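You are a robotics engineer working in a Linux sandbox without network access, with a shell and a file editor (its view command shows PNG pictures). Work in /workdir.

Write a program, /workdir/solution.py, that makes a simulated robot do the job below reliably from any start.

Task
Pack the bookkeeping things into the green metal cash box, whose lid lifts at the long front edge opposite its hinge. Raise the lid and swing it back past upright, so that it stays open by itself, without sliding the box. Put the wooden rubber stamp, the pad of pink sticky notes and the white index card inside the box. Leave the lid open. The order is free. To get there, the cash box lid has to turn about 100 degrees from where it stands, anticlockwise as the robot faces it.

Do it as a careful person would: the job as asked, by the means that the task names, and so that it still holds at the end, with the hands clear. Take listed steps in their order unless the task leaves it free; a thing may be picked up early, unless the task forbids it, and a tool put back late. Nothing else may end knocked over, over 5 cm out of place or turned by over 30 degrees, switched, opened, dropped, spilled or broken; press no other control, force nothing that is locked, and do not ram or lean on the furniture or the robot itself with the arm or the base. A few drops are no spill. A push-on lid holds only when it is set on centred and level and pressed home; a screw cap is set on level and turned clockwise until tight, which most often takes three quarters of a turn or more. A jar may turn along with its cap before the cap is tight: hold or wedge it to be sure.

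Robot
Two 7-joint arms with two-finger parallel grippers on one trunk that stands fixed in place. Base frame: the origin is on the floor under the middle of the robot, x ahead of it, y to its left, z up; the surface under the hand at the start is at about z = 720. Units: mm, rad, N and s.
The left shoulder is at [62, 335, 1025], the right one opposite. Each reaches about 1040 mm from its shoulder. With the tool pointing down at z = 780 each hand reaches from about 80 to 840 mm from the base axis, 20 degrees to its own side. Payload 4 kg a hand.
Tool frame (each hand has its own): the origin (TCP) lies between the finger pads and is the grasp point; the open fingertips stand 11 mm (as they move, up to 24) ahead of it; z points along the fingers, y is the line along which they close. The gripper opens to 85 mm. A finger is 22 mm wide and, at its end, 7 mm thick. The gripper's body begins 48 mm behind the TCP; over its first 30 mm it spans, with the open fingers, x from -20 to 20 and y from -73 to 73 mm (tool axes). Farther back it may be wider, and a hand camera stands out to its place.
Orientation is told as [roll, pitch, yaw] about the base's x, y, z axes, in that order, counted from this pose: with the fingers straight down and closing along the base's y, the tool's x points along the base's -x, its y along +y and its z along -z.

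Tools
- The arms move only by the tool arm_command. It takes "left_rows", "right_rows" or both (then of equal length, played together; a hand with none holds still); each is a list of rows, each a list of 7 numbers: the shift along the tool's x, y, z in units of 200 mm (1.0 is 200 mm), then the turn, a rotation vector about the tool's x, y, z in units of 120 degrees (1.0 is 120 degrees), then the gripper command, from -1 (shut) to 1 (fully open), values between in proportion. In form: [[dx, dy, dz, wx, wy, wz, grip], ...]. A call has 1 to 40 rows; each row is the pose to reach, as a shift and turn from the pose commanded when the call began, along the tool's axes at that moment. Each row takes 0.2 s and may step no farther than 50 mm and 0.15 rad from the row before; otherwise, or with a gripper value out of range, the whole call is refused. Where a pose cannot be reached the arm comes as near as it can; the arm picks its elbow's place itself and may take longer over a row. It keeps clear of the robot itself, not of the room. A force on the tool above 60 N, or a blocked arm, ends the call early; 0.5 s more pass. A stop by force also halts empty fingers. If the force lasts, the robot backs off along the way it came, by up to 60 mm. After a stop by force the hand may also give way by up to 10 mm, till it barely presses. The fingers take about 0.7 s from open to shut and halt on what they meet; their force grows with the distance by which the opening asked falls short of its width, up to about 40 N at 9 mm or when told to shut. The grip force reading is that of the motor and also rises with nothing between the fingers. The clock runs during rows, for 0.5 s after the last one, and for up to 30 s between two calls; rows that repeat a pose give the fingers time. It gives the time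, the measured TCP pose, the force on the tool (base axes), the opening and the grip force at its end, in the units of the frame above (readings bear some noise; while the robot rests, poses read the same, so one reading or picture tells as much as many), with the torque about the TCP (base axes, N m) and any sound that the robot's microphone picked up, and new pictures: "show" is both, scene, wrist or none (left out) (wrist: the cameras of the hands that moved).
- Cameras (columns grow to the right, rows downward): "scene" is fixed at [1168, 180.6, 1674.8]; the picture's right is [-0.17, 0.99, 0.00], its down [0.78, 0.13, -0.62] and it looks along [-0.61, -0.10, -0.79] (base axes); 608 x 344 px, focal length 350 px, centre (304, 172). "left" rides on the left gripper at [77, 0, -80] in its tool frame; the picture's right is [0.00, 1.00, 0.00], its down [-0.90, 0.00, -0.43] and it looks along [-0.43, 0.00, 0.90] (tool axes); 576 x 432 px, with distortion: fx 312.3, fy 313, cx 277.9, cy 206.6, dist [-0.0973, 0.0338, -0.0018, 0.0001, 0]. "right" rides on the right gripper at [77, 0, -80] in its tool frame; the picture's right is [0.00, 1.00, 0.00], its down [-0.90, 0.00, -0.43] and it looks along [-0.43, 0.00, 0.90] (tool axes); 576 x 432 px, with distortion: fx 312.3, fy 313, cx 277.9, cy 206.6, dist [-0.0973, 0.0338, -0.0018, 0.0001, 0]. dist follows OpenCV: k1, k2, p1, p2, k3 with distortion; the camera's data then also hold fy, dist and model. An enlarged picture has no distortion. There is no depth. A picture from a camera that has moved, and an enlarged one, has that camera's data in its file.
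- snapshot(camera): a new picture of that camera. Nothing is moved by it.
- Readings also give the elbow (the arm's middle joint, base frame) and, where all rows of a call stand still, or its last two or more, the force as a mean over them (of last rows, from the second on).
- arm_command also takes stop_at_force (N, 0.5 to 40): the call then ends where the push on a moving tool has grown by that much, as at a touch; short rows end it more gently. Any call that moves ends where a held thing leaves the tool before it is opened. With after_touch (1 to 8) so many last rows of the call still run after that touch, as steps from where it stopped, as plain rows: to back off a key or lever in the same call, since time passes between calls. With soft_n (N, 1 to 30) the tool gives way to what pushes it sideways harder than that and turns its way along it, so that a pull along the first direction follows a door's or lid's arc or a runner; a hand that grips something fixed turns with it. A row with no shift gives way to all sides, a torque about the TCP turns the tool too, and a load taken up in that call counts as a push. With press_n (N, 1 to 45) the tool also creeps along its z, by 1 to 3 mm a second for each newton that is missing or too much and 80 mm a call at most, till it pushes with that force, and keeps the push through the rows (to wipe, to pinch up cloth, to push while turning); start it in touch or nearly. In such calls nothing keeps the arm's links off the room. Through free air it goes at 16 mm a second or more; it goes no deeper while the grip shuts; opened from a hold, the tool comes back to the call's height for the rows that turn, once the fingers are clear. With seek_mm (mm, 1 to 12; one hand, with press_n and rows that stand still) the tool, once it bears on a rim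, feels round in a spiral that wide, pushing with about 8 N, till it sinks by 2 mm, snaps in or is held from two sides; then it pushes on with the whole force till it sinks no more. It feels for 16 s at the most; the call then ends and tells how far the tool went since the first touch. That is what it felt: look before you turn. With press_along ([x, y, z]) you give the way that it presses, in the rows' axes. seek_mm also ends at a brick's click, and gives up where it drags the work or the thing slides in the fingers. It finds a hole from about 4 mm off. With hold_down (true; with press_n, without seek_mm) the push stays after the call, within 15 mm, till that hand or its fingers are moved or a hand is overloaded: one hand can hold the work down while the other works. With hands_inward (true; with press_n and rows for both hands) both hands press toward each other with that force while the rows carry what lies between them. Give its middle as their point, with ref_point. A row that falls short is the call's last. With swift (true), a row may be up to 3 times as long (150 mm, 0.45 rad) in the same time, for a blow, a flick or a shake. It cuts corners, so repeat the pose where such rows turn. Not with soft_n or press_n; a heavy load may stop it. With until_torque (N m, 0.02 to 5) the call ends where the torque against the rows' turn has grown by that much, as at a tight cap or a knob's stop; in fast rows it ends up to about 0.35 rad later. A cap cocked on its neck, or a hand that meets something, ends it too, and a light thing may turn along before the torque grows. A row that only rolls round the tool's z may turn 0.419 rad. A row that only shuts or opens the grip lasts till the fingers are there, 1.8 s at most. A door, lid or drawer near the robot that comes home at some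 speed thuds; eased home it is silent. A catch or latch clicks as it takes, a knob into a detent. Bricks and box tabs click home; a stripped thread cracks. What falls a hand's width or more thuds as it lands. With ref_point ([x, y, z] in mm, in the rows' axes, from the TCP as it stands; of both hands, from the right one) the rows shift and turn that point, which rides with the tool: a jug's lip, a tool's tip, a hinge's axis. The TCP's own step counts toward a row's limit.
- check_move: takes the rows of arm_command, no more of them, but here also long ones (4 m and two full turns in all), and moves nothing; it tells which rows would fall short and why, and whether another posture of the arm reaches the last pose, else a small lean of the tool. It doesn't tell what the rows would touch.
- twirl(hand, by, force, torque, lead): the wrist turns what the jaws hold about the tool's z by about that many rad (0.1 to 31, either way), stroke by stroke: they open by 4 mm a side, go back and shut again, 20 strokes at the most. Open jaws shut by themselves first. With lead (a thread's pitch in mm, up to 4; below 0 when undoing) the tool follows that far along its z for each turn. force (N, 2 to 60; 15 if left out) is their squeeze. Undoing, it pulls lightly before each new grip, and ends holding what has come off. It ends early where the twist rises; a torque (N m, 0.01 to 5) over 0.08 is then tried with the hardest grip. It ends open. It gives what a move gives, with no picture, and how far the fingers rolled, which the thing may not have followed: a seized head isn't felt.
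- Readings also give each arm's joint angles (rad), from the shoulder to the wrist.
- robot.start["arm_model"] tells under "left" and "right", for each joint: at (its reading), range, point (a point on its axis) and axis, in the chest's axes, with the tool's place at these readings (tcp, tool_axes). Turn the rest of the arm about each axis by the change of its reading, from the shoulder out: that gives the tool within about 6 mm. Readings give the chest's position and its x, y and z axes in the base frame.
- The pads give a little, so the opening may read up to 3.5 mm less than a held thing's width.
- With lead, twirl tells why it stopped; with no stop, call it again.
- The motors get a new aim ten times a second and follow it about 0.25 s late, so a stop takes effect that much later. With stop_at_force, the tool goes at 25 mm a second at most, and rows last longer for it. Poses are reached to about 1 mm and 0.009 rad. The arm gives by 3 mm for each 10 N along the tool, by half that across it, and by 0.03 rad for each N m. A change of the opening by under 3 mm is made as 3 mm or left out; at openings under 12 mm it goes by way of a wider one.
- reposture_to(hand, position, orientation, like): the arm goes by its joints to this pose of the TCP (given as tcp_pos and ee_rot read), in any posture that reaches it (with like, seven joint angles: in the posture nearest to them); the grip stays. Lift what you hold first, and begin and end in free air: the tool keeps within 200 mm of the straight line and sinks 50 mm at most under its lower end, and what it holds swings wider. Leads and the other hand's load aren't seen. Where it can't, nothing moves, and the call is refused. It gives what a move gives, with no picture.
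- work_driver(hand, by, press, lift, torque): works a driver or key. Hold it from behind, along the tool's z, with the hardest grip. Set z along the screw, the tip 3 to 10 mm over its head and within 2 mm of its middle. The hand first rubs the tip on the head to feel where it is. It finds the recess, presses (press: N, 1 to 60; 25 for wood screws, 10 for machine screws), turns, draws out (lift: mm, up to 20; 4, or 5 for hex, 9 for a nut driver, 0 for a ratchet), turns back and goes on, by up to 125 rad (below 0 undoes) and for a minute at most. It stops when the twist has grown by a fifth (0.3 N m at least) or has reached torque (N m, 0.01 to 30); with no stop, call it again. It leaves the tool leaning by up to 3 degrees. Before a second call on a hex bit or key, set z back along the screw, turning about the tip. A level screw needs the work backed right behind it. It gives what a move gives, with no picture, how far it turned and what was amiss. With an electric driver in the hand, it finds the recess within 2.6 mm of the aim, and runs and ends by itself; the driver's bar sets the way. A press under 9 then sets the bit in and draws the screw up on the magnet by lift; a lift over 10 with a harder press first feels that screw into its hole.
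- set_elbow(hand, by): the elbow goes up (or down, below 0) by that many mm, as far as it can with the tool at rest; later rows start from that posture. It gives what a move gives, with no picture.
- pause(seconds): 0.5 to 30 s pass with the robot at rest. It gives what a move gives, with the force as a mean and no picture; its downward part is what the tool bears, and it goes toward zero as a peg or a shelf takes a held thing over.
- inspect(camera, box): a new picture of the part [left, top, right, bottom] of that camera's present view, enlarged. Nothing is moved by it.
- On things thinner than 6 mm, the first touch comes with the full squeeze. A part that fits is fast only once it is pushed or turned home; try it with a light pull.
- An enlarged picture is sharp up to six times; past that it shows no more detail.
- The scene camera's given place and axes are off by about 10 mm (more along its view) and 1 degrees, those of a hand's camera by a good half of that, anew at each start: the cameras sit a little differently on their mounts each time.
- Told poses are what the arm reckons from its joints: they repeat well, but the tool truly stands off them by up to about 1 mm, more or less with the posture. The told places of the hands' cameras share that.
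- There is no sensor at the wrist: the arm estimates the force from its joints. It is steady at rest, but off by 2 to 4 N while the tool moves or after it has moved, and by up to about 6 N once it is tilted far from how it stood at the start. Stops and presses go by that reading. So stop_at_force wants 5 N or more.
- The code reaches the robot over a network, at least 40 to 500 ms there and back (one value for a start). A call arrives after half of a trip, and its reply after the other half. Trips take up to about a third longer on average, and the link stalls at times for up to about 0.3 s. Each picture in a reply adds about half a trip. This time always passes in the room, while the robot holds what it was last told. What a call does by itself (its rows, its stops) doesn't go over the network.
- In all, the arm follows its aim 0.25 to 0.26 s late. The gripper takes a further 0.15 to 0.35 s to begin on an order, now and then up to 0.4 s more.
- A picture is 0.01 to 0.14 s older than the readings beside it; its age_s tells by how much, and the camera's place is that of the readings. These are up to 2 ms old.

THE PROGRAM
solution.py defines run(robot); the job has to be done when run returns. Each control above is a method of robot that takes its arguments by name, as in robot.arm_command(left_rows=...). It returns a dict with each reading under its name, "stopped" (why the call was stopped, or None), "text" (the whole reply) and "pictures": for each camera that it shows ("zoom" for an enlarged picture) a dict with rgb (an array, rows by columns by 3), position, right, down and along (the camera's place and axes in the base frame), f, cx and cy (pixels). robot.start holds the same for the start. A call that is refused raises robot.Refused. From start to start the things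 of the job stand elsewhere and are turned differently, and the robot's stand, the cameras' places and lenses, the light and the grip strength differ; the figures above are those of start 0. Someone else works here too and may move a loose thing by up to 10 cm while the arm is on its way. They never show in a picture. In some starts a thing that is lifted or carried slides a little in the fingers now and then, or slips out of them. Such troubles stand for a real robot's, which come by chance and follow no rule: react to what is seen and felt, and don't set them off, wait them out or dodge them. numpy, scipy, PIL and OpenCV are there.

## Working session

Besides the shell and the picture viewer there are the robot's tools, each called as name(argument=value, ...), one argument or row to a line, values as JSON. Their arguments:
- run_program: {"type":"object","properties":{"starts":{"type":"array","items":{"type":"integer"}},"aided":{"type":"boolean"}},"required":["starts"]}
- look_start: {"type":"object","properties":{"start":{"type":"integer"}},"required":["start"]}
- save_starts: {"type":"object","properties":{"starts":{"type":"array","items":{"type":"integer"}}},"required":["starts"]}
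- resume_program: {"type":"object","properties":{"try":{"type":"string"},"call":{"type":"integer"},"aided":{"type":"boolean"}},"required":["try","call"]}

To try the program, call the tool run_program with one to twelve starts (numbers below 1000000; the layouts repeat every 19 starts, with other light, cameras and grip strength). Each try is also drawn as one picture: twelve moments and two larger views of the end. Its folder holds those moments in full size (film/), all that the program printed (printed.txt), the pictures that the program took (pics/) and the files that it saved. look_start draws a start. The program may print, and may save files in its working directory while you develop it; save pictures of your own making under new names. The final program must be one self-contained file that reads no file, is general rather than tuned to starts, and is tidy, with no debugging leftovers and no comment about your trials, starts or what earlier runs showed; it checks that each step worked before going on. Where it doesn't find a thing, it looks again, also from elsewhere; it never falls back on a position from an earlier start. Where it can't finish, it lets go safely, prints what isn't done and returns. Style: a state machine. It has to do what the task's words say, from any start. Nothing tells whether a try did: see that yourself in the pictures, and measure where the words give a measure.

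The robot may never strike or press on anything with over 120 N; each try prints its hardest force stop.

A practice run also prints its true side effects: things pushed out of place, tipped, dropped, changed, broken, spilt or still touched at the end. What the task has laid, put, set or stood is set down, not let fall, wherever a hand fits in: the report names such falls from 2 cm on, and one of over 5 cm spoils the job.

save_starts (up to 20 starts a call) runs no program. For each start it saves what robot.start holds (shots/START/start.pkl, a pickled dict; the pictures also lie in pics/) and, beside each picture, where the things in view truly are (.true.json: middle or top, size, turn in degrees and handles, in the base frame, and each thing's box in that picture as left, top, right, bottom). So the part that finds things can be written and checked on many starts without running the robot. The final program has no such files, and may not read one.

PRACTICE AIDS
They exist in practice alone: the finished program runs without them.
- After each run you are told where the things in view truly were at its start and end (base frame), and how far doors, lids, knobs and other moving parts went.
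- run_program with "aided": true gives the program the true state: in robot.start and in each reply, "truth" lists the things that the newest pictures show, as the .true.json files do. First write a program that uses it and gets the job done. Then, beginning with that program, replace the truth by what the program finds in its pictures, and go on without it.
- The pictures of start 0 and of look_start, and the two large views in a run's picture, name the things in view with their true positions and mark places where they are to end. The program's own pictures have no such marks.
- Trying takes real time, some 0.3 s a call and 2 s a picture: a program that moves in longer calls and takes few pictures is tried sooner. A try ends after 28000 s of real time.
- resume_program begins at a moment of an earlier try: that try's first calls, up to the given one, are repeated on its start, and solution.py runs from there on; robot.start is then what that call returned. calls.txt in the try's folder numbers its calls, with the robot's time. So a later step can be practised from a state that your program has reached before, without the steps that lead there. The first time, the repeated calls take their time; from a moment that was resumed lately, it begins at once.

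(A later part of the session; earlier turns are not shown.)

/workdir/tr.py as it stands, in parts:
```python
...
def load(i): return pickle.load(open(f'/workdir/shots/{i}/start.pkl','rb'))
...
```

run_program(
  starts=[0,2,3,4,5,6,9,10,11,13,15,17],
  aided=true,
)

```text
start 0: the program ran to its end; ended at 23 s after 9 calls; force stops 0; side effects: none; picture: runs/008_start0/film.png
truly, at the start (base frame, mm): cash box lid middle [518.0, -189.0, 796.0], turned to -0.0 degrees (shut 0.0, open 105.0); rubber stamp middle [726.0, 149.0, 759.0], turned -41.0 degrees; sticky notes middle [483.0, 151.0, 725.0], turned -131.0 degrees; index card middle [846.0, 315.0, 721.0], turned 91.0 degrees; cash box middle [520.0, -187.0, 746.0], turned -45.0 degrees
truly, at the end (base frame, mm): cash box lid middle [518.0, -189.0, 796.0], turned to -0.0 degrees (shut 0.0, open 105.0); rubber stamp middle [726.0, 149.0, 759.0], turned -41.0 degrees; sticky notes middle [483.0, 151.0, 725.0], turned -131.0 degrees; index card middle [846.0, 315.0, 721.0], turned 91.0 degrees; sandwich biscuit pack middle [1057.0, 314.0, 727.0], turned 41.0 degrees; dust rag middle [900.0, 58.0, 733.0], its own corners [[882.0, 42.0, 723.0], [812.0, 156.0, 724.0], [1040.0, 104.0, 724.0], [885.0, -68.0, 723.0]], 61% lying open; wafer pack middle [1085.0, 201.0, 725.0], turned 53.0 degrees; cracker pack middle [1206.0, 314.0, 725.0], turned 33.0 degrees; cash box middle [520.0, -187.0, 746.0], turned -45.0 degrees
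truly, parts that move: cash box lid turns from 0 (shut) to 105 (open) degrees: -0 at the start, -0 to -0 on the way, -0 at the end
right t 2.6 p [520.2, -187.7, 964.7] rot [0.0, -0.004, 0.784] F [0.4, 0.1, -0.2] op 85.3 gf 0.2 q [-0.351, 0.812, -1.262, 1.478, 0.775, 1.41, 2.986] stop  []
right t 5.8 p [461.3, -247.6, 904.1] rot [-0.002, 0.004, -0.783] F [-0.2, -0.9, -0.1] op 85.3 gf 0.1 q [-0.394, 0.569, -0.876, 1.822, 0.511, 0.998, 1.665] stop  []
right t 8.4 p [399.9, -418.6, 1080.5] rot [-0.002, 0.0, -0.293] F [-0.3, 0.0, -0.3] op 85.3 gf 0.1 q [-1.257, 0.321, -1.325, 1.618, 0.316, 1.45, 2.754] stop  []
left t 10.8 p [664.7, 166.5, 1011.0] rot [-0.217, -0.124, 0.803] F [-0.4, -0.1, 1.0] op 85.3 gf 0.1 q [0.272, 0.609, 0.019, 1.148, -0.012, 1.134, 2.098] stop  []
left t 12.2 p [694.7, 157.0, 885.0] rot [-0.218, -0.124, 0.801] F [0.9, -0.3, -1.7] op 85.3 gf 0.1 q [0.265, 0.787, 0.0, 1.234, 0.003, 0.869, 2.087] stop  []
left t 14.0 p [481.8, 151.6, 855.9] rot [-0.005, -0.002, 0.782] F [-0.1, -1.1, 0.6] op 85.3 gf 0.1 q [0.407, 0.567, 0.014, 1.752, -0.012, 0.815, 1.974] stop  []
left t 17.1 p [483.7, 151.7, 833.5] rot [0.003, 0.0, 2.353] F [-1.2, -0.5, -0.5] op 85.3 gf 0.1 q [0.672, 0.635, 0.421, 1.773, -0.346, 0.81, 0.705] stop  []
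left t 19.4 p [788.1, 316.9, 859.1] rot [-0.281, 0.274, 2.32] F [-1.7, -1.1, -0.5] op 85.3 gf 0.2 q [0.192, 0.915, 0.374, 1.147, -0.428, 0.754, 1.028] stop  []
left t 22.6 p [803.3, 315.3, 822.6] rot [-0.3, -0.276, 0.824] F [1.0, 2.4, -0.5] op 85.3 gf 0.2 q [0.017, 0.972, 0.002, 1.112, -0.005, 0.651, 2.347] stop  []

start 2: the program ran to its end; ended at 21 s after 9 calls; force stops 0; side effects: none; picture: runs/008_start2/film.png
truly, at the start (base frame, mm): cash box lid middle [518.0, -260.0, 796.0], turned to -0.0 degrees (shut 0.0, open 105.0); rubber stamp middle [572.0, -101.0, 759.0], turned -137.0 degrees; sticky notes middle [572.0, 150.0, 725.0], turned -73.0 degrees; index card middle [712.0, 271.0, 721.0], turned -43.0 degrees; cash box middle [520.0, -258.0, 746.0], turned -45.0 degrees
truly, at the end (base frame, mm): cash box lid middle [518.0, -260.0, 796.0], turned to -0.0 degrees (shut 0.0, open 105.0); rubber stamp middle [572.0, -101.0, 759.0], turned -137.0 degrees; sticky notes middle [572.0, 150.0, 725.0], turned -73.0 degrees; index card middle [712.0, 271.0, 721.0], turned -43.0 degrees; dust rag middle [900.0, -13.0, 733.0], its own corners [[882.0, -29.0, 723.0], [812.0, 85.0, 724.0], [1040.0, 33.0, 724.0], [885.0, -138.0, 723.0]], 61% lying open; sandwich biscuit pack middle [1057.0, 244.0, 727.0], turned 41.0 degrees; cash box middle [520.0, -258.0, 746.0], turned -45.0 degrees
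truly, parts that move: cash box lid turns from 0 (shut) to 105 (open) degrees: -0 at the start, -0 to -0 on the way, -0 at the end
right t 1.8 p [519.5, -257.0, 963.5] rot [0.004, 0.002, 0.791] F [-1.0, 0.6, 1.0] op 85.1 gf 0.1 q [2.524, -0.963, 1.569, 1.587, 0.96, 1.566, 2.965] stop  []
right t 5.1 p [459.8, -316.9, 904.2] rot [0.004, -0.002, -0.789] F [0.7, 1.3, -0.7] op 85.1 gf 0.0 q [2.328, -0.714, 1.876, 1.909, 0.768, 1.115, 1.592] stop  []
right t 6.9 p [400.0, -419.7, 1080.1] rot [0.001, -0.007, -0.296] F [0.5, 0.6, -1.6] op 85.1 gf 0.0 q [1.789, -0.649, 1.311, 1.677, 0.63, 1.635, 2.356] stop  []
left t 9.3 p [523.6, -59.1, 1011.1] rot [-0.246, -0.021, 0.789] F [-1.3, -0.5, 0.1] op 85.1 gf 0.0 q [0.59, 0.571, -0.192, 1.23, 0.126, 1.105, 1.574] stop  []
left t 10.7 p [546.4, -81.1, 884.9] rot [-0.25, -0.021, 0.785] F [0.1, 0.4, 1.0] op 85.1 gf 0.0 q [0.602, 0.752, -0.18, 1.323, 0.171, 0.829, 1.541] stop  []
left t 12.8 p [571.3, 150.8, 855.1] rot [-0.009, 0.0, 0.786] F [0.1, 0.8, -2.2] op 85.1 gf 0.1 q [0.22, 0.738, -0.197, 1.433, 0.157, 0.979, 1.902] stop  []
left t 16.0 p [572.9, 149.5, 834.9] rot [-0.002, -0.012, 2.36] F [-1.8, -0.4, -0.9] op 85.1 gf 0.0 q [0.473, 0.77, 0.236, 1.435, -0.19, 0.969, 0.59] stop  []
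left t 17.7 p [654.0, 276.5, 858.8] rot [-0.262, 0.312, 2.313] F [-1.2, 1.3, -0.1] op 85.1 gf 0.0 q [0.161, 0.635, 0.122, 1.714, -0.225, 0.398, 0.901] stop  []
left t 20.9 p [669.3, 274.6, 822.6] rot [-0.313, -0.255, 0.826] F [0.1, 0.7, -1.3] op 85.1 gf 0.0 q [-0.035, 0.74, -0.197, 1.67, 0.386, 0.363, 1.937] stop  []

start 3: the program ran to its end; ended at 21 s after 9 calls; force stops 0; side effects: none; picture: runs/008_start3/film.png
truly, at the start (base frame, mm): cash box lid middle [518.0, -189.0, 796.0], turned to -0.0 degrees (shut 0.0, open 105.0); rubber stamp middle [648.0, 11.0, 759.0], turned -39.0 degrees; sticky notes middle [421.0, 64.0, 725.0], turned 20.0 degrees; index card middle [751.0, 205.0, 721.0], turned 115.0 degrees; cash box middle [520.0, -187.0, 746.0], turned -45.0 degrees
truly, at the end (base frame, mm): cash box lid middle [518.0, -189.0, 796.0], turned to -0.0 degrees (shut 0.0, open 105.0); rubber stamp middle [648.0, 11.0, 759.0], turned -39.0 degrees; sticky notes middle [421.0, 64.0, 725.0], turned 20.0 degrees; index card middle [751.0, 205.0, 721.0], turned 115.0 degrees; dust rag middle [900.0, 58.0, 733.0], its own corners [[882.0, 42.0, 723.0], [812.0, 156.0, 724.0], [1040.0, 104.0, 724.0], [885.0, -68.0, 723.0]], 61% lying open; sandwich biscuit pack middle [1057.0, 314.0, 727.0], turned 41.0 degrees; wafer pack middle [1085.0, 201.0, 725.0], turned 53.0 degrees; cash box middle [520.0, -187.0, 746.0], turned -45.0 degrees
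truly, parts that move: cash box lid turns from 0 (shut) to 105 (open) degrees: -0 at the start, -0 to -0 on the way, -0 at the end
right t 1.9 p [520.3, -187.7, 963.2] rot [-0.002, 0.004, 0.792] F [1.1, 0.0, -1.2] op 85.3 gf 0.0 q [-0.358, 0.86, -1.335, 1.475, 0.838, 1.461, 2.948] stop  []
right t 4.9 p [461.1, -246.7, 904.4] rot [0.0, 0.0, -0.792] F [0.1, -0.6, 1.3] op 85.3 gf 0.1 q [-0.443, 0.607, -0.976, 1.826, 0.585, 1.028, 1.583] stop  []
right t 6.7 p [399.4, -419.2, 1080.1] rot [0.01, -0.002, -0.291] F [-0.9, 1.0, -0.8] op 85.3 gf 0.1 q [-1.307, 0.445, -1.52, 1.618, 0.438, 1.499, 2.613] stop  []
left t 8.9 p [592.6, 42.1, 1010.9] rot [-0.239, -0.07, 0.794] F [0.0, 0.0, 1.4] op 85.3 gf 0.0 q [0.56, 0.557, 0.119, 1.243, -0.079, 1.096, 1.916] stop  []
left t 10.3 p [618.9, 26.0, 885.5] rot [-0.241, -0.07, 0.794] F [0.2, -1.4, 2.7] op 85.3 gf 0.1 q [0.559, 0.738, 0.113, 1.332, -0.11, 0.826, 1.937] stop  []
left t 11.9 p [420.5, 64.6, 855.4] rot [-0.004, -0.005, 0.785] F [1.8, -0.6, -0.7] op 85.3 gf 0.1 q [0.707, 0.55, 0.105, 1.791, -0.072, 0.799, 1.789] stop  []
left t 15.0 p [421.6, 63.2, 834.2] rot [0.005, -0.005, 2.36] F [1.1, 1.5, 0.5] op 85.3 gf 0.0 q [0.977, 0.634, 0.522, 1.806, -0.422, 0.82, 0.538] stop  []
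left t 17.8 p [693.1, 213.9, 860.1] rot [-0.241, 0.323, 2.318] F [-0.2, -2.1, 0.3] op 85.3 gf 0.0 q [0.431, 0.742, 0.417, 1.538, -0.539, 0.557, 1.025] stop  []
left t 20.8 p [708.4, 212.3, 821.8] rot [-0.339, -0.223, 0.819] F [0.9, -0.8, 1.4] op 85.3 gf 0.1 q [0.173, 0.805, -0.003, 1.496, -0.012, 0.436, 2.197] stop  []

start 4: the program ran to its end; ended at 20 s after 9 calls; force stops 0; side effects: none; picture: runs/008_start4/film.png
truly, at the start (base frame, mm): cash box lid middle [553.0, -154.0, 796.0], turned to -0.0 degrees (shut 0.0, open 105.0); rubber stamp middle [712.0, 234.0, 759.0], turned -169.0 degrees; sticky notes middle [549.0, 141.0, 725.0], turned 33.0 degrees; index card middle [841.0, 306.0, 721.0], turned -110.0 degrees; cash box middle [555.0, -152.0, 746.0], turned -45.0 degrees
truly, at the end (base frame, mm): cash box lid middle [553.0, -154.0, 796.0], turned to -0.0 degrees (shut 0.0, open 105.0); rubber stamp middle [712.0, 234.0, 759.0], turned -169.0 degrees; sticky notes middle [549.0, 141.0, 725.0], turned 33.0 degrees; index card middle [841.0, 306.0, 721.0], turned -110.0 degrees; dust rag middle [935.0, 93.0, 733.0], its own corners [[917.0, 77.0, 723.0], [848.0, 191.0, 724.0], [1075.0, 139.0, 724.0], [921.0, -32.0, 723.0]], 61% lying open; sandwich biscuit pack middle [1093.0, 350.0, 727.0], turned 41.0 degrees; wafer pack middle [1121.0, 237.0, 725.0], turned 53.0 degrees
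truly, parts that move: cash box lid turns from 0 (shut) to 105 (open) degrees: -0 at the start, -0 to -0 on the way, -0 at the end
right t 1.8 p [555.8, -150.2, 964.1] rot [0.005, 0.0, 0.784] F [-0.7, 0.4, -2.0] op 85.1 gf 0.1 q [-0.176, 0.826, -1.094, 1.3, 0.716, 1.426, 3.06] stop  []
right t 4.8 p [496.8, -212.3, 904.5] rot [0.0, -0.007, -0.785] F [-0.3, 1.4, -0.9] op 85.1 gf 0.1 q [-0.199, 0.597, -0.714, 1.691, 0.454, 1.023, 1.684] stop  []
right t 7.0 p [400.1, -419.9, 1078.9] rot [0.004, -0.004, -0.288] F [-0.1, 0.5, -2.6] op 85.1 gf 0.0 q [-1.091, 0.201, -0.997, 1.625, 0.169, 1.405, 2.929] stop  []
left t 9.3 p [649.1, 243.9, 1010.5] rot [-0.197, -0.15, 0.803] F [-0.6, 0.4, 1.7] op 85.1 gf 0.0 q [-0.04, 0.56, -0.326, 1.271, 0.218, 1.093, 2.058] stop  []
left t 10.6 p [680.1, 236.7, 886.0] rot [-0.206, -0.148, 0.796] F [-0.3, 0.5, 1.5] op 85.1 gf 0.1 q [-0.017, 0.744, -0.295, 1.363, 0.281, 0.819, 2.016] stop  []
left t 12.0 p [549.2, 141.6, 854.8] rot [-0.003, -0.005, 0.787] F [0.5, 0.9, 1.0] op 85.1 gf 0.1 q [0.202, 0.714, -0.279, 1.501, 0.227, 0.953, 1.806] stop  []
left t 15.0 p [548.5, 140.8, 835.4] rot [0.007, 0.0, 2.355] F [-1.1, 0.4, 1.6] op 85.1 gf 0.0 q [0.445, 0.723, 0.136, 1.524, -0.122, 0.908, 0.522] stop  []
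left t 17.0 p [783.7, 308.8, 858.8] rot [-0.282, 0.284, 2.319] F [-0.3, -0.8, 0.5] op 85.1 gf 0.1 q [0.072, 0.885, 0.091, 1.173, -0.106, 0.689, 0.822] stop  []
left t 20.0 p [797.0, 306.3, 823.1] rot [-0.307, -0.274, 0.822] F [0.6, -0.5, 1.7] op 85.1 gf 0.1 q [-0.093, 0.977, -0.262, 1.141, 0.342, 0.649, 2.119] stop  []

start 5: the program ran to its end; ended at 23 s after 9 calls; force stops 0; side effects: none; picture: runs/008_start5/film.png
truly, at the start (base frame, mm): cash box lid middle [518.0, -189.0, 796.0], turned to -0.0 degrees (shut 0.0, open 105.0); rubber stamp middle [567.0, 228.0, 759.0], turned -156.0 degrees; sticky notes middle [546.0, 7.0, 725.0], turned -95.0 degrees; index card middle [747.0, 331.0, 721.0], turned 102.0 degrees; cash box middle [520.0, -187.0, 746.0], turned -45.0 degrees
truly, at the end (base frame, mm): cash box lid middle [518.0, -189.0, 796.0], turned to -0.0 degrees (shut 0.0, open 105.0); rubber stamp middle [567.0, 228.0, 759.0], turned -156.0 degrees; sticky notes middle [546.0, 7.0, 725.0], turned -95.0 degrees; index card middle [747.0, 331.0, 721.0], turned 102.0 degrees; dust rag middle [900.0, 58.0, 733.0], its own corners [[882.0, 42.0, 723.0], [812.0, 156.0, 724.0], [1040.0, 104.0, 724.0], [885.0, -67.0, 723.0]], 61% lying open; sandwich biscuit pack middle [1057.0, 315.0, 727.0], turned 41.0 degrees; wafer pack middle [1085.0, 202.0, 725.0], turned 53.0 degrees; cash box middle [520.0, -187.0, 746.0], turned -45.0 degrees
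truly, parts that move: cash box lid turns from 0 (shut) to 105 (open) degrees: -0 at the start, -0 to -0 on the way, -0 at the end
right t 2.6 p [520.3, -187.6, 964.8] rot [0.0, 0.003, 0.785] F [-0.9, 0.9, -0.1] op 85.3 gf 0.1 q [2.704, -0.92, 1.669, 1.525, 0.915, 1.525, 2.89] stop  []
right t 6.6 p [460.9, -246.7, 902.5] rot [0.003, 0.0, -0.786] F [-1.5, 0.9, 0.8] op 85.3 gf 0.0 q [2.566, -0.653, 2.018, 1.88, 0.679, 1.054, 1.525] stop  []
right t 8.6 p [399.7, -420.1, 1080.6] rot [0.004, -0.002, -0.289] F [-1.1, -1.7, 0.6] op 85.3 gf 0.0 q [1.754, -0.571, 1.388, 1.67, 0.557, 1.581, 2.461] stop  []
left t 10.9 p [503.8, 241.2, 1010.4] rot [-0.206, -0.136, 0.799] F [-0.1, -0.8, 1.2] op 85.3 gf 0.0 q [0.04, 0.222, -0.19, 1.763, 0.059, 0.916, 2.105] stop  []
left t 12.3 p [536.5, 233.3, 885.4] rot [-0.211, -0.138, 0.798] F [0.2, -0.5, 0.1] op 85.3 gf 0.1 q [0.075, 0.461, -0.166, 1.883, 0.145, 0.557, 2.03] stop  []
left t 14.4 p [546.4, 7.8, 854.6] rot [-0.001, -0.002, 0.791] F [-0.1, 0.2, -1.0] op 85.3 gf 0.0 q [0.511, 0.824, -0.141, 1.246, 0.119, 1.079, 1.686] stop  []
left t 17.6 p [545.6, 6.7, 836.0] rot [0.005, 0.002, 2.355] F [-0.5, -1.7, -1.1] op 85.3 gf 0.1 q [0.709, 0.843, 0.244, 1.276, -0.216, 1.047, 0.353] stop  []
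left t 20.0 p [689.5, 331.1, 860.2] rot [-0.295, 0.283, 2.313] F [-2.1, 2.1, -0.3] op 85.3 gf 0.0 q [0.099, 0.693, 0.169, 1.59, -0.25, 0.469, 0.997] stop  []
left t 23.2 p [704.0, 329.3, 822.2] rot [-0.288, -0.283, 0.822] F [-1.2, 0.3, 3.5] op 85.3 gf 0.1 q [-0.122, 0.794, -0.208, 1.546, 0.36, 0.429, 2.066] stop  []

start 6: the program ran to its end; ended at 26 s after 9 calls; force stops 0; side effects: none; picture: runs/008_start6/film.png
truly, at the start (base frame, mm): cash box lid middle [553.0, -224.0, 796.0], turned to -0.0 degrees (shut 0.0, open 105.0); rubber stamp middle [713.0, 42.0, 759.0], turned -161.0 degrees; sticky notes middle [590.0, 184.0, 725.0], turned -171.0 degrees; index card middle [738.0, 298.0, 721.0], turned 64.0 degrees; cash box middle [555.0, -223.0, 746.0], turned -45.0 degrees
truly, at the end (base frame, mm): cash box lid middle [553.0, -224.0, 796.0], turned to -0.0 degrees (shut 0.0, open 105.0); rubber stamp middle [713.0, 42.0, 759.0], turned -161.0 degrees; index card middle [738.0, 298.0, 721.0], turned 64.0 degrees; dust rag middle [935.0, 22.0, 733.0], its own corners [[917.0, 7.0, 723.0], [848.0, 120.0, 724.0], [1075.0, 68.0, 724.0], [921.0, -103.0, 723.0]], 61% lying open; sandwich biscuit pack middle [1093.0, 279.0, 727.0], turned 41.0 degrees; cash box middle [555.0, -223.0, 746.0], turned -45.0 degrees
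truly, parts that move: cash box lid turns from 0 (shut) to 105 (open) degrees: -0 at the start, -0 to -0 on the way, -0 at the end
right t 2.1 p [555.3, -221.8, 964.1] rot [-0.002, 0.0, 0.787] F [-0.7, 0.2, 0.9] op 85.3 gf 0.0 q [-0.407, 0.96, -1.422, 1.381, 0.946, 1.562, 3.004] stop  []
right t 5.7 p [495.7, -281.8, 903.7] rot [0.0, 0.003, -0.793] F [-0.4, -0.6, 0.8] op 85.3 gf 0.1 q [-0.562, 0.747, -1.117, 1.726, 0.728, 1.152, 1.578] stop  []
right t 8.0 p [400.6, -420.6, 1080.0] rot [0.0, -0.003, -0.284] F [-0.5, 1.6, 0.6] op 85.3 gf 0.0 q [-1.274, 0.593, -1.689, 1.616, 0.592, 1.597, 2.438] stop  []
left t 10.6 p [655.0, 68.5, 1011.1] rot [-0.231, -0.085, 0.796] F [-0.5, -2.0, 1.8] op 85.3 gf 0.0 q [0.393, 0.677, -0.038, 1.026, 0.024, 1.194, 1.93] stop  []
left t 12.5 p [683.3, 55.0, 885.5] rot [-0.236, -0.089, 0.794] F [-0.8, -2.0, 2.1] op 85.3 gf 0.0 q [0.389, 0.843, -0.051, 1.119, 0.045, 0.929, 1.918] stop  []
left t 14.6 p [589.6, 184.0, 855.3] rot [-0.007, -0.011, 0.784] F [-1.6, -1.8, 1.5] op 85.3 gf 0.1 q [0.243, 0.738, -0.047, 1.412, 0.044, 0.981, 2.056] stop  []
left t 18.1 p [590.2, 184.3, 834.4] rot [0.005, -0.003, 2.365] F [-1.5, -2.1, 2.4] op 85.3 gf 0.1 q [0.471, 0.792, 0.372, 1.421, -0.318, 0.993, 0.75] stop  []
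left t 20.9 p [680.5, 298.9, 858.7] rot [-0.274, 0.29, 2.311] F [-1.2, -1.8, 1.6] op 85.3 gf 0.3 q [0.209, 0.689, 0.262, 1.614, -0.377, 0.483, 1.054] stop  []
left t 25.2 p [695.7, 300.7, 823.5] rot [-0.304, -0.272, 0.824] F [-0.4, -1.7, 0.4] op 85.3 gf 0.1 q [-0.023, 0.77, -0.11, 1.583, 0.202, 0.393, 2.147] stop  []

start 9: the program ran to its end; ended at 25 s after 9 calls; force stops 0; side effects: none; picture: runs/008_start9/film.png
truly, at the start (base frame, mm): cash box lid middle [518.0, -189.0, 796.0], turned to -0.0 degrees (shut 0.0, open 105.0); rubber stamp middle [647.0, 61.0, 759.0], turned 34.0 degrees; sticky notes middle [348.0, 1.0, 725.0], turned -117.0 degrees; index card middle [728.0, 334.0, 721.0], turned -111.0 degrees; cash box middle [520.0, -187.0, 746.0], turned -45.0 degrees
truly, at the end (base frame, mm): cash box lid middle [518.0, -189.0, 796.0], turned to -0.0 degrees (shut 0.0, open 105.0); rubber stamp middle [647.0, 61.0, 759.0], turned 34.0 degrees; sticky notes middle [348.0, 1.0, 725.0], turned -117.0 degrees; index card middle [728.0, 334.0, 721.0], turned -111.0 degrees; dust rag middle [900.0, 58.0, 733.0], its own corners [[882.0, 42.0, 723.0], [812.0, 156.0, 724.0], [1040.0, 104.0, 724.0], [885.0, -68.0, 723.0]], 61% lying open; sandwich biscuit pack middle [1057.0, 314.0, 727.0], turned 41.0 degrees; cash box middle [520.0, -187.0, 746.0], turned -45.0 degrees; wafer pack middle [1085.0, 201.0, 725.0], turned 53.0 degrees
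truly, parts that move: cash box lid turns from 0 (shut) to 105 (open) degrees: -0 at the start, -0 to -0 on the way, -0 at the end
right t 2.0 p [520.3, -186.7, 963.6] rot [0.003, 0.002, 0.789] F [-0.1, 0.5, 0.9] op 85.1 gf 0.1 q [2.704, -1.019, 1.536, 1.527, 1.016, 1.625, 2.815] stop  []
right t 5.5 p [460.7, -247.7, 903.7] rot [0.004, -0.005, -0.796] F [0.9, 2.1, 1.5] op 85.1 gf 0.1 q [2.501, -0.775, 1.822, 1.883, 0.829, 1.173, 1.365] stop  []
right t 7.8 p [402.2, -420.3, 1080.3] rot [0.009, 0.002, -0.283] F [0.5, 2.1, 0.2] op 85.1 gf 0.0 q [1.852, -0.754, 1.232, 1.662, 0.707, 1.726, 2.265] stop  []
left t 10.3 p [589.1, 87.4, 1010.4] rot [-0.232, -0.087, 0.792] F [-1.7, 0.4, 1.1] op 85.1 gf 0.2 q [0.253, 0.525, -0.293, 1.325, 0.183, 1.068, 1.799] stop  []
left t 12.1 p [618.4, 73.5, 886.8] rot [-0.241, -0.087, 0.801] F [-0.6, 0.1, 0.1] op 85.1 gf 0.0 q [0.281, 0.709, -0.257, 1.421, 0.248, 0.785, 1.738] stop  []
left t 14.7 p [346.2, 2.3, 854.4] rot [-0.002, -0.004, 0.78] F [0.3, -0.8, 0.1] op 85.1 gf 0.1 q [0.665, 0.553, -0.271, 1.82, 0.204, 0.794, 1.319] stop  []
left t 18.2 p [348.4, 1.2, 834.9] rot [0.007, -0.007, 2.365] F [0.2, -1.5, 0.0] op 85.1 gf 0.1 q [0.951, 0.574, 0.159, 1.838, -0.138, 0.745, 0.061] stop  []
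left t 21.5 p [672.2, 331.4, 860.3] rot [-0.29, 0.278, 2.311] F [-1.2, -2.0, 0.1] op 85.1 gf 0.1 q [0.026, 0.661, 0.051, 1.644, -0.084, 0.44, 0.866] stop  []
left t 25.1 p [684.3, 334.2, 822.2] rot [-0.29, -0.288, 0.823] F [-0.6, -1.2, 0.2] op 85.1 gf 0.1 q [-0.175, 0.77, -0.271, 1.627, 0.497, 0.396, 1.951] stop  []

start 10: the program ran to its end; ended at 21 s after 9 calls; force stops 0; side effects: none; picture: runs/008_start10/film.png
truly, at the start (base frame, mm): cash box lid middle [518.0, -189.0, 796.0], turned to -0.0 degrees (shut 0.0, open 105.0); rubber stamp middle [630.0, 12.0, 759.0], turned 143.0 degrees; sticky notes middle [637.0, 169.0, 725.0], turned 61.0 degrees; index card middle [704.0, 329.0, 721.0], turned 38.0 degrees; cash box middle [520.0, -187.0, 746.0], turned -45.0 degrees
truly, at the end (base frame, mm): cash box lid middle [518.0, -189.0, 796.0], turned to -0.0 degrees (shut 0.0, open 105.0); rubber stamp middle [630.0, 12.0, 759.0], turned 143.0 degrees; sticky notes middle [637.0, 169.0, 725.0], turned 61.0 degrees; index card middle [704.0, 329.0, 721.0], turned 38.0 degrees; dust rag middle [900.0, 58.0, 733.0], its own corners [[882.0, 42.0, 723.0], [812.0, 156.0, 724.0], [1040.0, 104.0, 724.0], [885.0, -68.0, 723.0]], 61% lying open; sandwich biscuit pack middle [1057.0, 314.0, 727.0], turned 41.0 degrees; cash box middle [520.0, -187.0, 746.0], turned -45.0 degrees
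truly, parts that move: cash box lid turns from 0 (shut) to 105 (open) degrees: -0 at the start, -0 to -0 on the way, -0 at the end
right t 2.0 p [520.5, -186.5, 963.5] rot [-0.002, 0.0, 0.786] F [-1.7, -1.8, -0.6] op 85.0 gf 0.0 q [-0.353, 0.845, -1.311, 1.475, 0.819, 1.443, 2.953] stop  []
right t 5.4 p [461.3, -247.8, 904.7] rot [0.0, -0.002, -0.789] F [2.1, 0.0, -1.6] op 85.0 gf 0.1 q [-0.436, 0.597, -0.955, 1.826, 0.571, 1.019, 1.604] stop  []
right t 7.5 p [401.6, -420.8, 1080.2] rot [0.002, 0.002, -0.286] F [0.2, -1.1, -0.4] op 85.0 gf 0.0 q [-1.285, 0.421, -1.468, 1.611, 0.417, 1.494, 2.648] stop  []
left t 9.9 p [574.5, 42.6, 1010.6] rot [-0.239, -0.07, 0.798] F [0.1, -0.6, 1.4] op 85.0 gf 0.1 q [0.063, 0.658, -0.845, 1.286, 0.583, 1.171, 1.445] stop  []
left t 11.3 p [601.4, 27.2, 886.8] rot [-0.248, -0.065, 0.787] F [2.5, -0.9, 3.9] op 85.0 gf 0.0 q [0.117, 0.829, -0.738, 1.384, 0.698, 0.915, 1.37] stop  []
left t 13.0 p [635.3, 169.7, 853.8] rot [0.002, 0.003, 0.787] F [-0.4, -0.6, 0.1] op 85.0 gf 0.1 q [-0.059, 0.977, -0.75, 1.159, 0.639, 1.234, 1.691] stop  []
left t 16.3 p [638.2, 168.8, 835.3] rot [0.002, -0.001, 2.356] F [0.2, 0.8, -0.3] op 85.0 gf 0.0 q [0.086, 0.92, -0.393, 1.175, 0.346, 1.114, 0.295] stop  []
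left t 17.9 p [645.3, 328.9, 859.9] rot [-0.293, 0.281, 2.316] F [0.8, 0.9, 0.4] op 85.0 gf 0.1 q [-0.211, 0.646, -0.319, 1.738, 0.496, 0.419, 0.358] stop  []
left t 21.2 p [660.8, 329.9, 822.2] rot [-0.29, -0.281, 0.823] F [0.3, -0.7, 1.6] op 85.0 gf 0.0 q [-0.391, 0.819, -0.635, 1.698, 1.03, 0.522, 1.511] stop  []

start 11: the program ran to its end; ended at 22 s after 9 calls; force stops 0; side effects: none; picture: runs/008_start11/film.png
truly, at the start (base frame, mm): cash box lid middle [518.0, -189.0, 796.0], turned to -0.0 degrees (shut 0.0, open 105.0); rubber stamp middle [564.0, -46.0, 759.0], turned 78.0 degrees; sticky notes middle [414.0, 23.0, 725.0], turned 106.0 degrees; index card middle [647.0, 228.0, 721.0], turned -153.0 degrees
truly, at the end (base frame, mm): cash box lid middle [518.0, -189.0, 796.0], turned to -0.0 degrees (shut 0.0, open 105.0); rubber stamp middle [564.0, -46.0, 759.0], turned 78.0 degrees; sticky notes middle [414.0, 23.0, 725.0], turned 106.0 degrees; index card middle [647.0, 228.0, 721.0], turned -153.0 degrees; dust rag middle [900.0, 58.0, 733.0], its own corners [[882.0, 42.0, 723.0], [812.0, 156.0, 724.0], [1040.0, 104.0, 724.0], [885.0, -67.0, 723.0]], 61% lying open; cash box middle [520.0, -187.0, 746.0], turned -45.0 degrees
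truly, parts that move: cash box lid turns from 0 (shut) to 105 (open) degrees: -0 at the start, -0 to -0 on the way, -0 at the end
right t 2.0 p [520.3, -187.2, 963.7] rot [0.004, 0.005, 0.787] F [-0.3, 0.4, 0.0] op 85.3 gf 0.0 q [2.705, -0.909, 1.689, 1.524, 0.899, 1.511, 2.904] stop  []
right t 5.4 p [461.5, -247.8, 903.5] rot [0.007, -0.002, -0.792] F [-1.2, 0.5, -0.8] op 85.3 gf 0.1 q [2.559, -0.648, 2.014, 1.881, 0.679, 1.051, 1.524] stop  []
right t 7.5 p [400.8, -418.7, 1081.2] rot [-0.002, 0.0, -0.284] F [-0.1, -0.1, -2.3] op 85.3 gf 0.1 q [1.765, -0.56, 1.401, 1.667, 0.553, 1.581, 2.47] stop  []
left t 9.9 p [512.3, -7.6, 1011.2] rot [-0.248, -0.039, 0.792] F [-2.0, 2.7, -0.4] op 85.3 gf 0.0 q [0.538, 0.468, -0.164, 1.4, 0.099, 1.03, 1.639] stop  []
left t 11.5 p [538.0, -26.7, 885.1] rot [-0.248, -0.038, 0.79] F [0.8, 2.7, -0.3] op 85.3 gf 0.4 q [0.559, 0.665, -0.134, 1.492, 0.131, 0.742, 1.616] stop  []
left t 13.2 p [414.7, 22.8, 855.5] rot [-0.002, 0.002, 0.782] F [0.1, 0.3, 0.3] op 85.3 gf 0.0 q [0.616, 0.597, -0.14, 1.707, 0.103, 0.843, 1.56] stop  []
left t 16.5 p [413.7, 23.1, 834.7] rot [0.002, 0.0, 2.356] F [-2.4, 3.7, 0.2] op 85.3 gf 0.0 q [0.895, 0.632, 0.279, 1.738, -0.23, 0.805, 0.279] stop  []
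left t 18.9 p [588.6, 238.7, 858.9] rot [-0.234, 0.321, 2.32] F [-2.2, 1.9, -0.4] op 85.3 gf 0.2 q [0.25, 0.539, 0.117, 1.909, -0.222, 0.309, 0.82] stop  []
left t 22.2 p [605.5, 235.4, 822.6] rot [-0.339, -0.229, 0.824] F [-1.0, 3.8, -1.2] op 85.3 gf 0.0 q [0.054, 0.646, -0.166, 1.885, 0.438, 0.229, 1.784] stop  []

start 13: the program ran to its end; ended at 21 s after 9 calls; force stops 0; side effects: none; picture: runs/008_start13/film.png
truly, at the start (base frame, mm): cash box lid middle [518.0, -189.0, 796.0], turned to -0.0 degrees (shut 0.0, open 105.0); rubber stamp middle [597.0, 167.0, 759.0], turned 125.0 degrees; sticky notes middle [535.0, 82.0, 725.0], turned -60.0 degrees; index card middle [725.0, 401.0, 721.0], turned 47.0 degrees; cash box middle [520.0, -187.0, 746.0], turned -45.0 degrees
truly, at the end (base frame, mm): cash box lid middle [518.0, -189.0, 796.0], turned to -0.0 degrees (shut 0.0, open 105.0); rubber stamp middle [597.0, 167.0, 759.0], turned 125.0 degrees; sticky notes middle [535.0, 82.0, 725.0], turned -60.0 degrees; index card middle [725.0, 401.0, 721.0], turned 47.0 degrees; sandwich biscuit pack middle [1057.0, 315.0, 727.0], turned 41.0 degrees; dust rag middle [900.0, 58.0, 733.0], its own corners [[882.0, 42.0, 723.0], [812.0, 156.0, 724.0], [1040.0, 104.0, 724.0], [885.0, -67.0, 723.0]], 61% lying open; cash box middle [520.0, -187.0, 746.0], turned -45.0 degrees
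truly, parts that move: cash box lid turns from 0 (shut) to 105 (open) degrees: -0 at the start, -0 to -0 on the way, -0 at the end
right t 1.8 p [521.1, -187.1, 964.6] rot [0.005, -0.002, 0.787] F [-1.1, -0.9, -1.1] op 85.2 gf 0.1 q [-0.318, 0.75, -1.141, 1.473, 0.682, 1.356, 3.065] stop  []
right t 4.8 p [460.5, -247.1, 903.2] rot [-0.005, -0.005, -0.785] F [-1.2, -0.5, 0.2] op 85.2 gf 0.2 q [-0.333, 0.532, -0.78, 1.831, 0.456, 0.969, 1.71] stop  []
right t 6.6 p [398.7, -420.2, 1079.7] rot [0.005, -0.002, -0.292] F [0.0, -0.4, -1.6] op 85.2 gf 0.1 q [-1.257, 0.295, -1.279, 1.623, 0.281, 1.435, 2.801] stop  []
left t 8.9 p [535.6, 185.6, 1010.5] rot [-0.222, -0.118, 0.797] F [-1.1, 0.3, -0.2] op 85.2 gf 0.0 q [0.07, 0.328, -0.304, 1.63, 0.136, 0.949, 1.946] stop  []
left t 10.1 p [566.4, 176.3, 885.3] rot [-0.22, -0.117, 0.797] F [-0.6, 0.8, 0.1] op 85.2 gf 0.1 q [0.12, 0.548, -0.253, 1.735, 0.236, 0.634, 1.861] stop  []
left t 12.1 p [535.4, 82.5, 854.5] rot [-0.003, 0.0, 0.789] F [-0.2, 0.7, 0.8] op 85.2 gf 0.0 q [0.344, 0.731, -0.23, 1.452, 0.183, 0.974, 1.735] stop  []
left t 15.8 p [534.2, 81.5, 835.9] rot [0.004, 0.002, 2.354] F [-1.5, 0.3, 0.6] op 85.2 gf 0.1 q [0.569, 0.742, 0.155, 1.48, -0.138, 0.929, 0.417] stop  []
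left t 18.0 p [667.4, 394.5, 860.0] rot [-0.319, 0.241, 2.313] F [0.4, 1.0, 0.0] op 85.2 gf 0.2 q [-0.058, 0.66, 0.077, 1.651, -0.105, 0.436, 0.984] stop  []
left t 21.2 p [682.6, 397.2, 822.0] rot [-0.26, -0.305, 0.829] F [-0.4, 0.3, 0.2] op 85.2 gf 0.0 q [-0.274, 0.773, -0.267, 1.613, 0.468, 0.407, 2.073] stop  []

start 15: the program ran to its end; ended at 23 s after 9 calls; force stops 0; side effects: none; picture: runs/008_start15/film.png
truly, at the start (base frame, mm): cash box lid middle [554.0, -154.0, 796.0], turned to -0.0 degrees (shut 0.0, open 105.0); rubber stamp middle [457.0, 37.0, 759.0], turned -104.0 degrees; sticky notes middle [565.0, 220.0, 725.0], turned -93.0 degrees; index card middle [776.0, 235.0, 721.0], turned -17.0 degrees; cash box middle [555.0, -152.0, 746.0], turned -45.0 degrees
truly, at the end (base frame, mm): cash box lid middle [554.0, -154.0, 796.0], turned to -0.0 degrees (shut 0.0, open 105.0); rubber stamp middle [457.0, 37.0, 759.0], turned -104.0 degrees; sticky notes middle [565.0, 220.0, 725.0], turned -93.0 degrees; index card middle [776.0, 235.0, 721.0], turned -17.0 degrees; dust rag middle [935.0, 93.0, 733.0], its own corners [[917.0, 78.0, 723.0], [848.0, 191.0, 724.0], [1075.0, 139.0, 724.0], [921.0, -32.0, 723.0]], 61% lying open; sandwich biscuit pack middle [1092.0, 350.0, 727.0], turned 41.0 degrees; wafer pack middle [1121.0, 237.0, 725.0], turned 53.0 degrees; cash box middle [555.0, -152.0, 746.0], turned -45.0 degrees
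truly, parts that move: cash box lid turns from 0 (shut) to 105 (open) degrees: -0 at the start, -0 to -0 on the way, -0 at the end
right t 2.0 p [554.6, -151.0, 963.2] rot [-0.003, 0.0, 0.789] F [-1.1, -1.6, -1.3] op 85.1 gf 0.1 q [-0.197, 0.855, -1.168, 1.309, 0.777, 1.454, 3.019] stop  []
right t 5.5 p [496.7, -211.1, 905.1] rot [0.002, 0.008, -0.791] F [0.0, 0.1, 0.2] op 85.1 gf 0.0 q [-0.262, 0.637, -0.82, 1.679, 0.511, 1.058, 1.632] stop  []
right t 8.0 p [399.9, -419.2, 1080.2] rot [-0.003, -0.004, -0.291] F [-0.8, -0.7, -2.1] op 85.1 gf 0.0 q [-1.234, 0.283, -1.253, 1.621, 0.274, 1.433, 2.805] stop  []
left t 10.5 p [405.4, 75.3, 1011.1] rot [-0.243, -0.037, 0.79] F [0.4, 0.6, -0.1] op 85.1 gf 0.2 q [0.103, 0.213, -0.637, 1.817, 0.185, 0.915, 1.546] stop  []
left t 12.1 p [430.9, 55.7, 885.4] rot [-0.25, -0.033, 0.791] F [1.2, 0.0, 0.6] op 85.1 gf 0.0 q [0.265, 0.461, -0.496, 1.955, 0.429, 0.559, 1.325] stop  []
left t 14.0 p [565.3, 220.5, 854.8] rot [0.0, 0.005, 0.785] F [-1.0, -0.3, -0.5] op 85.1 gf 0.0 q [-0.091, 0.75, -0.515, 1.511, 0.408, 0.991, 1.822] stop  []
left t 17.7 p [565.4, 219.5, 834.9] rot [-0.01, 0.004, 2.358] F [-0.4, 1.1, 0.9] op 85.1 gf 0.1 q [0.161, 0.71, -0.093, 1.555, 0.087, 0.873, 0.499] stop  []
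left t 19.4 p [718.6, 242.4, 859.2] rot [-0.246, 0.309, 2.318] F [0.8, 0.4, 0.3] op 85.1 gf 0.1 q [0.079, 0.768, -0.091, 1.429, 0.119, 0.557, 0.567] stop  []
left t 22.7 p [733.8, 241.4, 822.4] rot [-0.323, -0.246, 0.82] F [-0.4, 0.7, -0.5] op 85.1 gf 0.0 q [-0.106, 0.895, -0.44, 1.398, 0.651, 0.567, 1.754] stop  []

start 17: the program ran to its end; ended at 20 s after 9 calls; force stops 0; side effects: none; picture: runs/008_start17/film.png
truly, at the start (base frame, mm): cash box lid middle [589.0, -189.0, 796.0], turned to -0.0 degrees (shut 0.0, open 105.0); rubber stamp middle [687.0, 30.0, 759.0], turned -134.0 degrees; sticky notes middle [527.0, 44.0, 725.0], turned -130.0 degrees; index card middle [750.0, 277.0, 721.0], turned 9.0 degrees; cash box middle [590.0, -188.0, 746.0], turned -45.0 degrees
truly, at the end (base frame, mm): cash box lid middle [589.0, -189.0, 796.0], turned to -0.0 degrees (shut 0.0, open 105.0); rubber stamp middle [687.0, 30.0, 759.0], turned -134.0 degrees; sticky notes middle [527.0, 44.0, 725.0], turned -130.0 degrees; index card middle [750.0, 277.0, 721.0], turned 9.0 degrees; dust rag middle [971.0, 58.0, 733.0], its own corners [[952.0, 42.0, 723.0], [883.0, 156.0, 724.0], [1110.0, 104.0, 724.0], [956.0, -68.0, 723.0]], 61% lying open; sandwich biscuit pack middle [1128.0, 314.0, 727.0], turned 41.0 degrees
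truly, parts that move: cash box lid turns from 0 (shut) to 105 (open) degrees: -0 at the start, -0 to -0 on the way, -0 at the end
right t 2.0 p [590.8, -187.4, 963.6] rot [0.002, 0.002, 0.785] F [0.7, -1.1, 1.2] op 85.1 gf 0.1 q [-0.26, 0.976, -1.316, 1.201, 0.929, 1.581, 3.063] stop  []
right t 5.0 p [530.9, -247.6, 904.5] rot [0.004, -0.004, -0.789] F [0.5, 1.6, 2.1] op 85.1 gf 0.0 q [-0.403, 0.763, -1.004, 1.597, 0.689, 1.168, 1.597] stop  []
right t 7.2 p [400.7, -420.1, 1079.7] rot [0.003, 0.002, -0.286] F [0.1, -0.1, 0.2] op 85.1 gf 0.1 q [-1.285, 0.531, -1.613, 1.614, 0.527, 1.555, 2.51] stop  []
left t 9.3 p [629.6, 59.0, 1010.8] rot [-0.232, -0.082, 0.796] F [2.7, -0.6, 0.1] op 85.1 gf 0.1 q [0.468, 0.625, 0.049, 1.122, -0.035, 1.15, 1.934] stop  []
left t 10.9 p [657.8, 42.0, 884.7] rot [-0.243, -0.08, 0.798] F [0.8, -0.5, 0.7] op 85.1 gf 0.0 q [0.456, 0.796, 0.021, 1.216, -0.024, 0.873, 1.925] stop  []
left t 12.3 p [526.6, 45.3, 856.0] rot [0.0, -0.008, 0.782] F [3.9, 1.1, 0.2] op 85.1 gf 0.0 q [0.572, 0.735, 0.04, 1.412, -0.023, 0.993, 1.829] stop  []
left t 15.3 p [528.0, 43.1, 834.6] rot [0.009, -0.002, 2.356] F [1.1, -0.8, -0.5] op 85.1 gf 0.1 q [0.792, 0.799, 0.447, 1.429, -0.384, 1.004, 0.531] stop  []
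left t 17.3 p [691.2, 282.1, 860.5] rot [-0.272, 0.302, 2.311] F [1.4, -1.2, -1.5] op 85.1 gf 0.1 q [0.274, 0.71, 0.328, 1.58, -0.454, 0.51, 1.082] stop  []
left t 20.4 p [707.3, 280.3, 822.3] rot [-0.313, -0.259, 0.829] F [1.8, 0.5, 0.6] op 85.1 gf 0.0 q [0.044, 0.791, -0.052, 1.534, 0.096, 0.417, 2.201] stop  []
```

```bash
cd /workdir; cat > pm.py <<'E'
import sys,pickle,cv2,numpy as np
def mont(ims,cols,out,scale=1):
    ims=[cv2.resize(i,None,fx=scale,fy=scale,interpolation=cv2.INTER_AREA) for i in ims] if scale!=1 else list(ims)
    H=max(i.shape[0] for i in ims);W=max(i.shape[1] for i in ims)
    ims=[np.pad(i,((0,H-i.shape[0]),(0,W-i.shape[1]),(0,0))) for i in ims]
    while len(ims)%cols: ims.append(np.zeros_like(ims[0]))
    cv2.imwrite(f'/workdir/view/{out}.png',np.vstack([np.hstack(ims[j:j+cols]) for j in range(0,len(ims),cols)])[...,::-1])
def lab(im,t):
    im=im.copy(); cv2.putText(im,str(t),(5,22),0,0.7,(255,0,0),2); return im
S=[0,2,3,4,5,6,9,10,11,13,15,17]
def shot(s,n): return pickle.load(open(f'/workdir/runs/008_start{s}/{n}.pkl','rb'))
E
python3 -c "
from pm import *
mont([lab(shot(s,'card1')['pic']['rgb'],s) for s in S],4,'a',0.8)
mont([lab(shot(s,n)['pic']['rgb'],s) for s in (5,11) for n in ('box1','box2','over','stamp','pad1','card2')],4,'b',0.8)
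"
```

```text
(no output)
```

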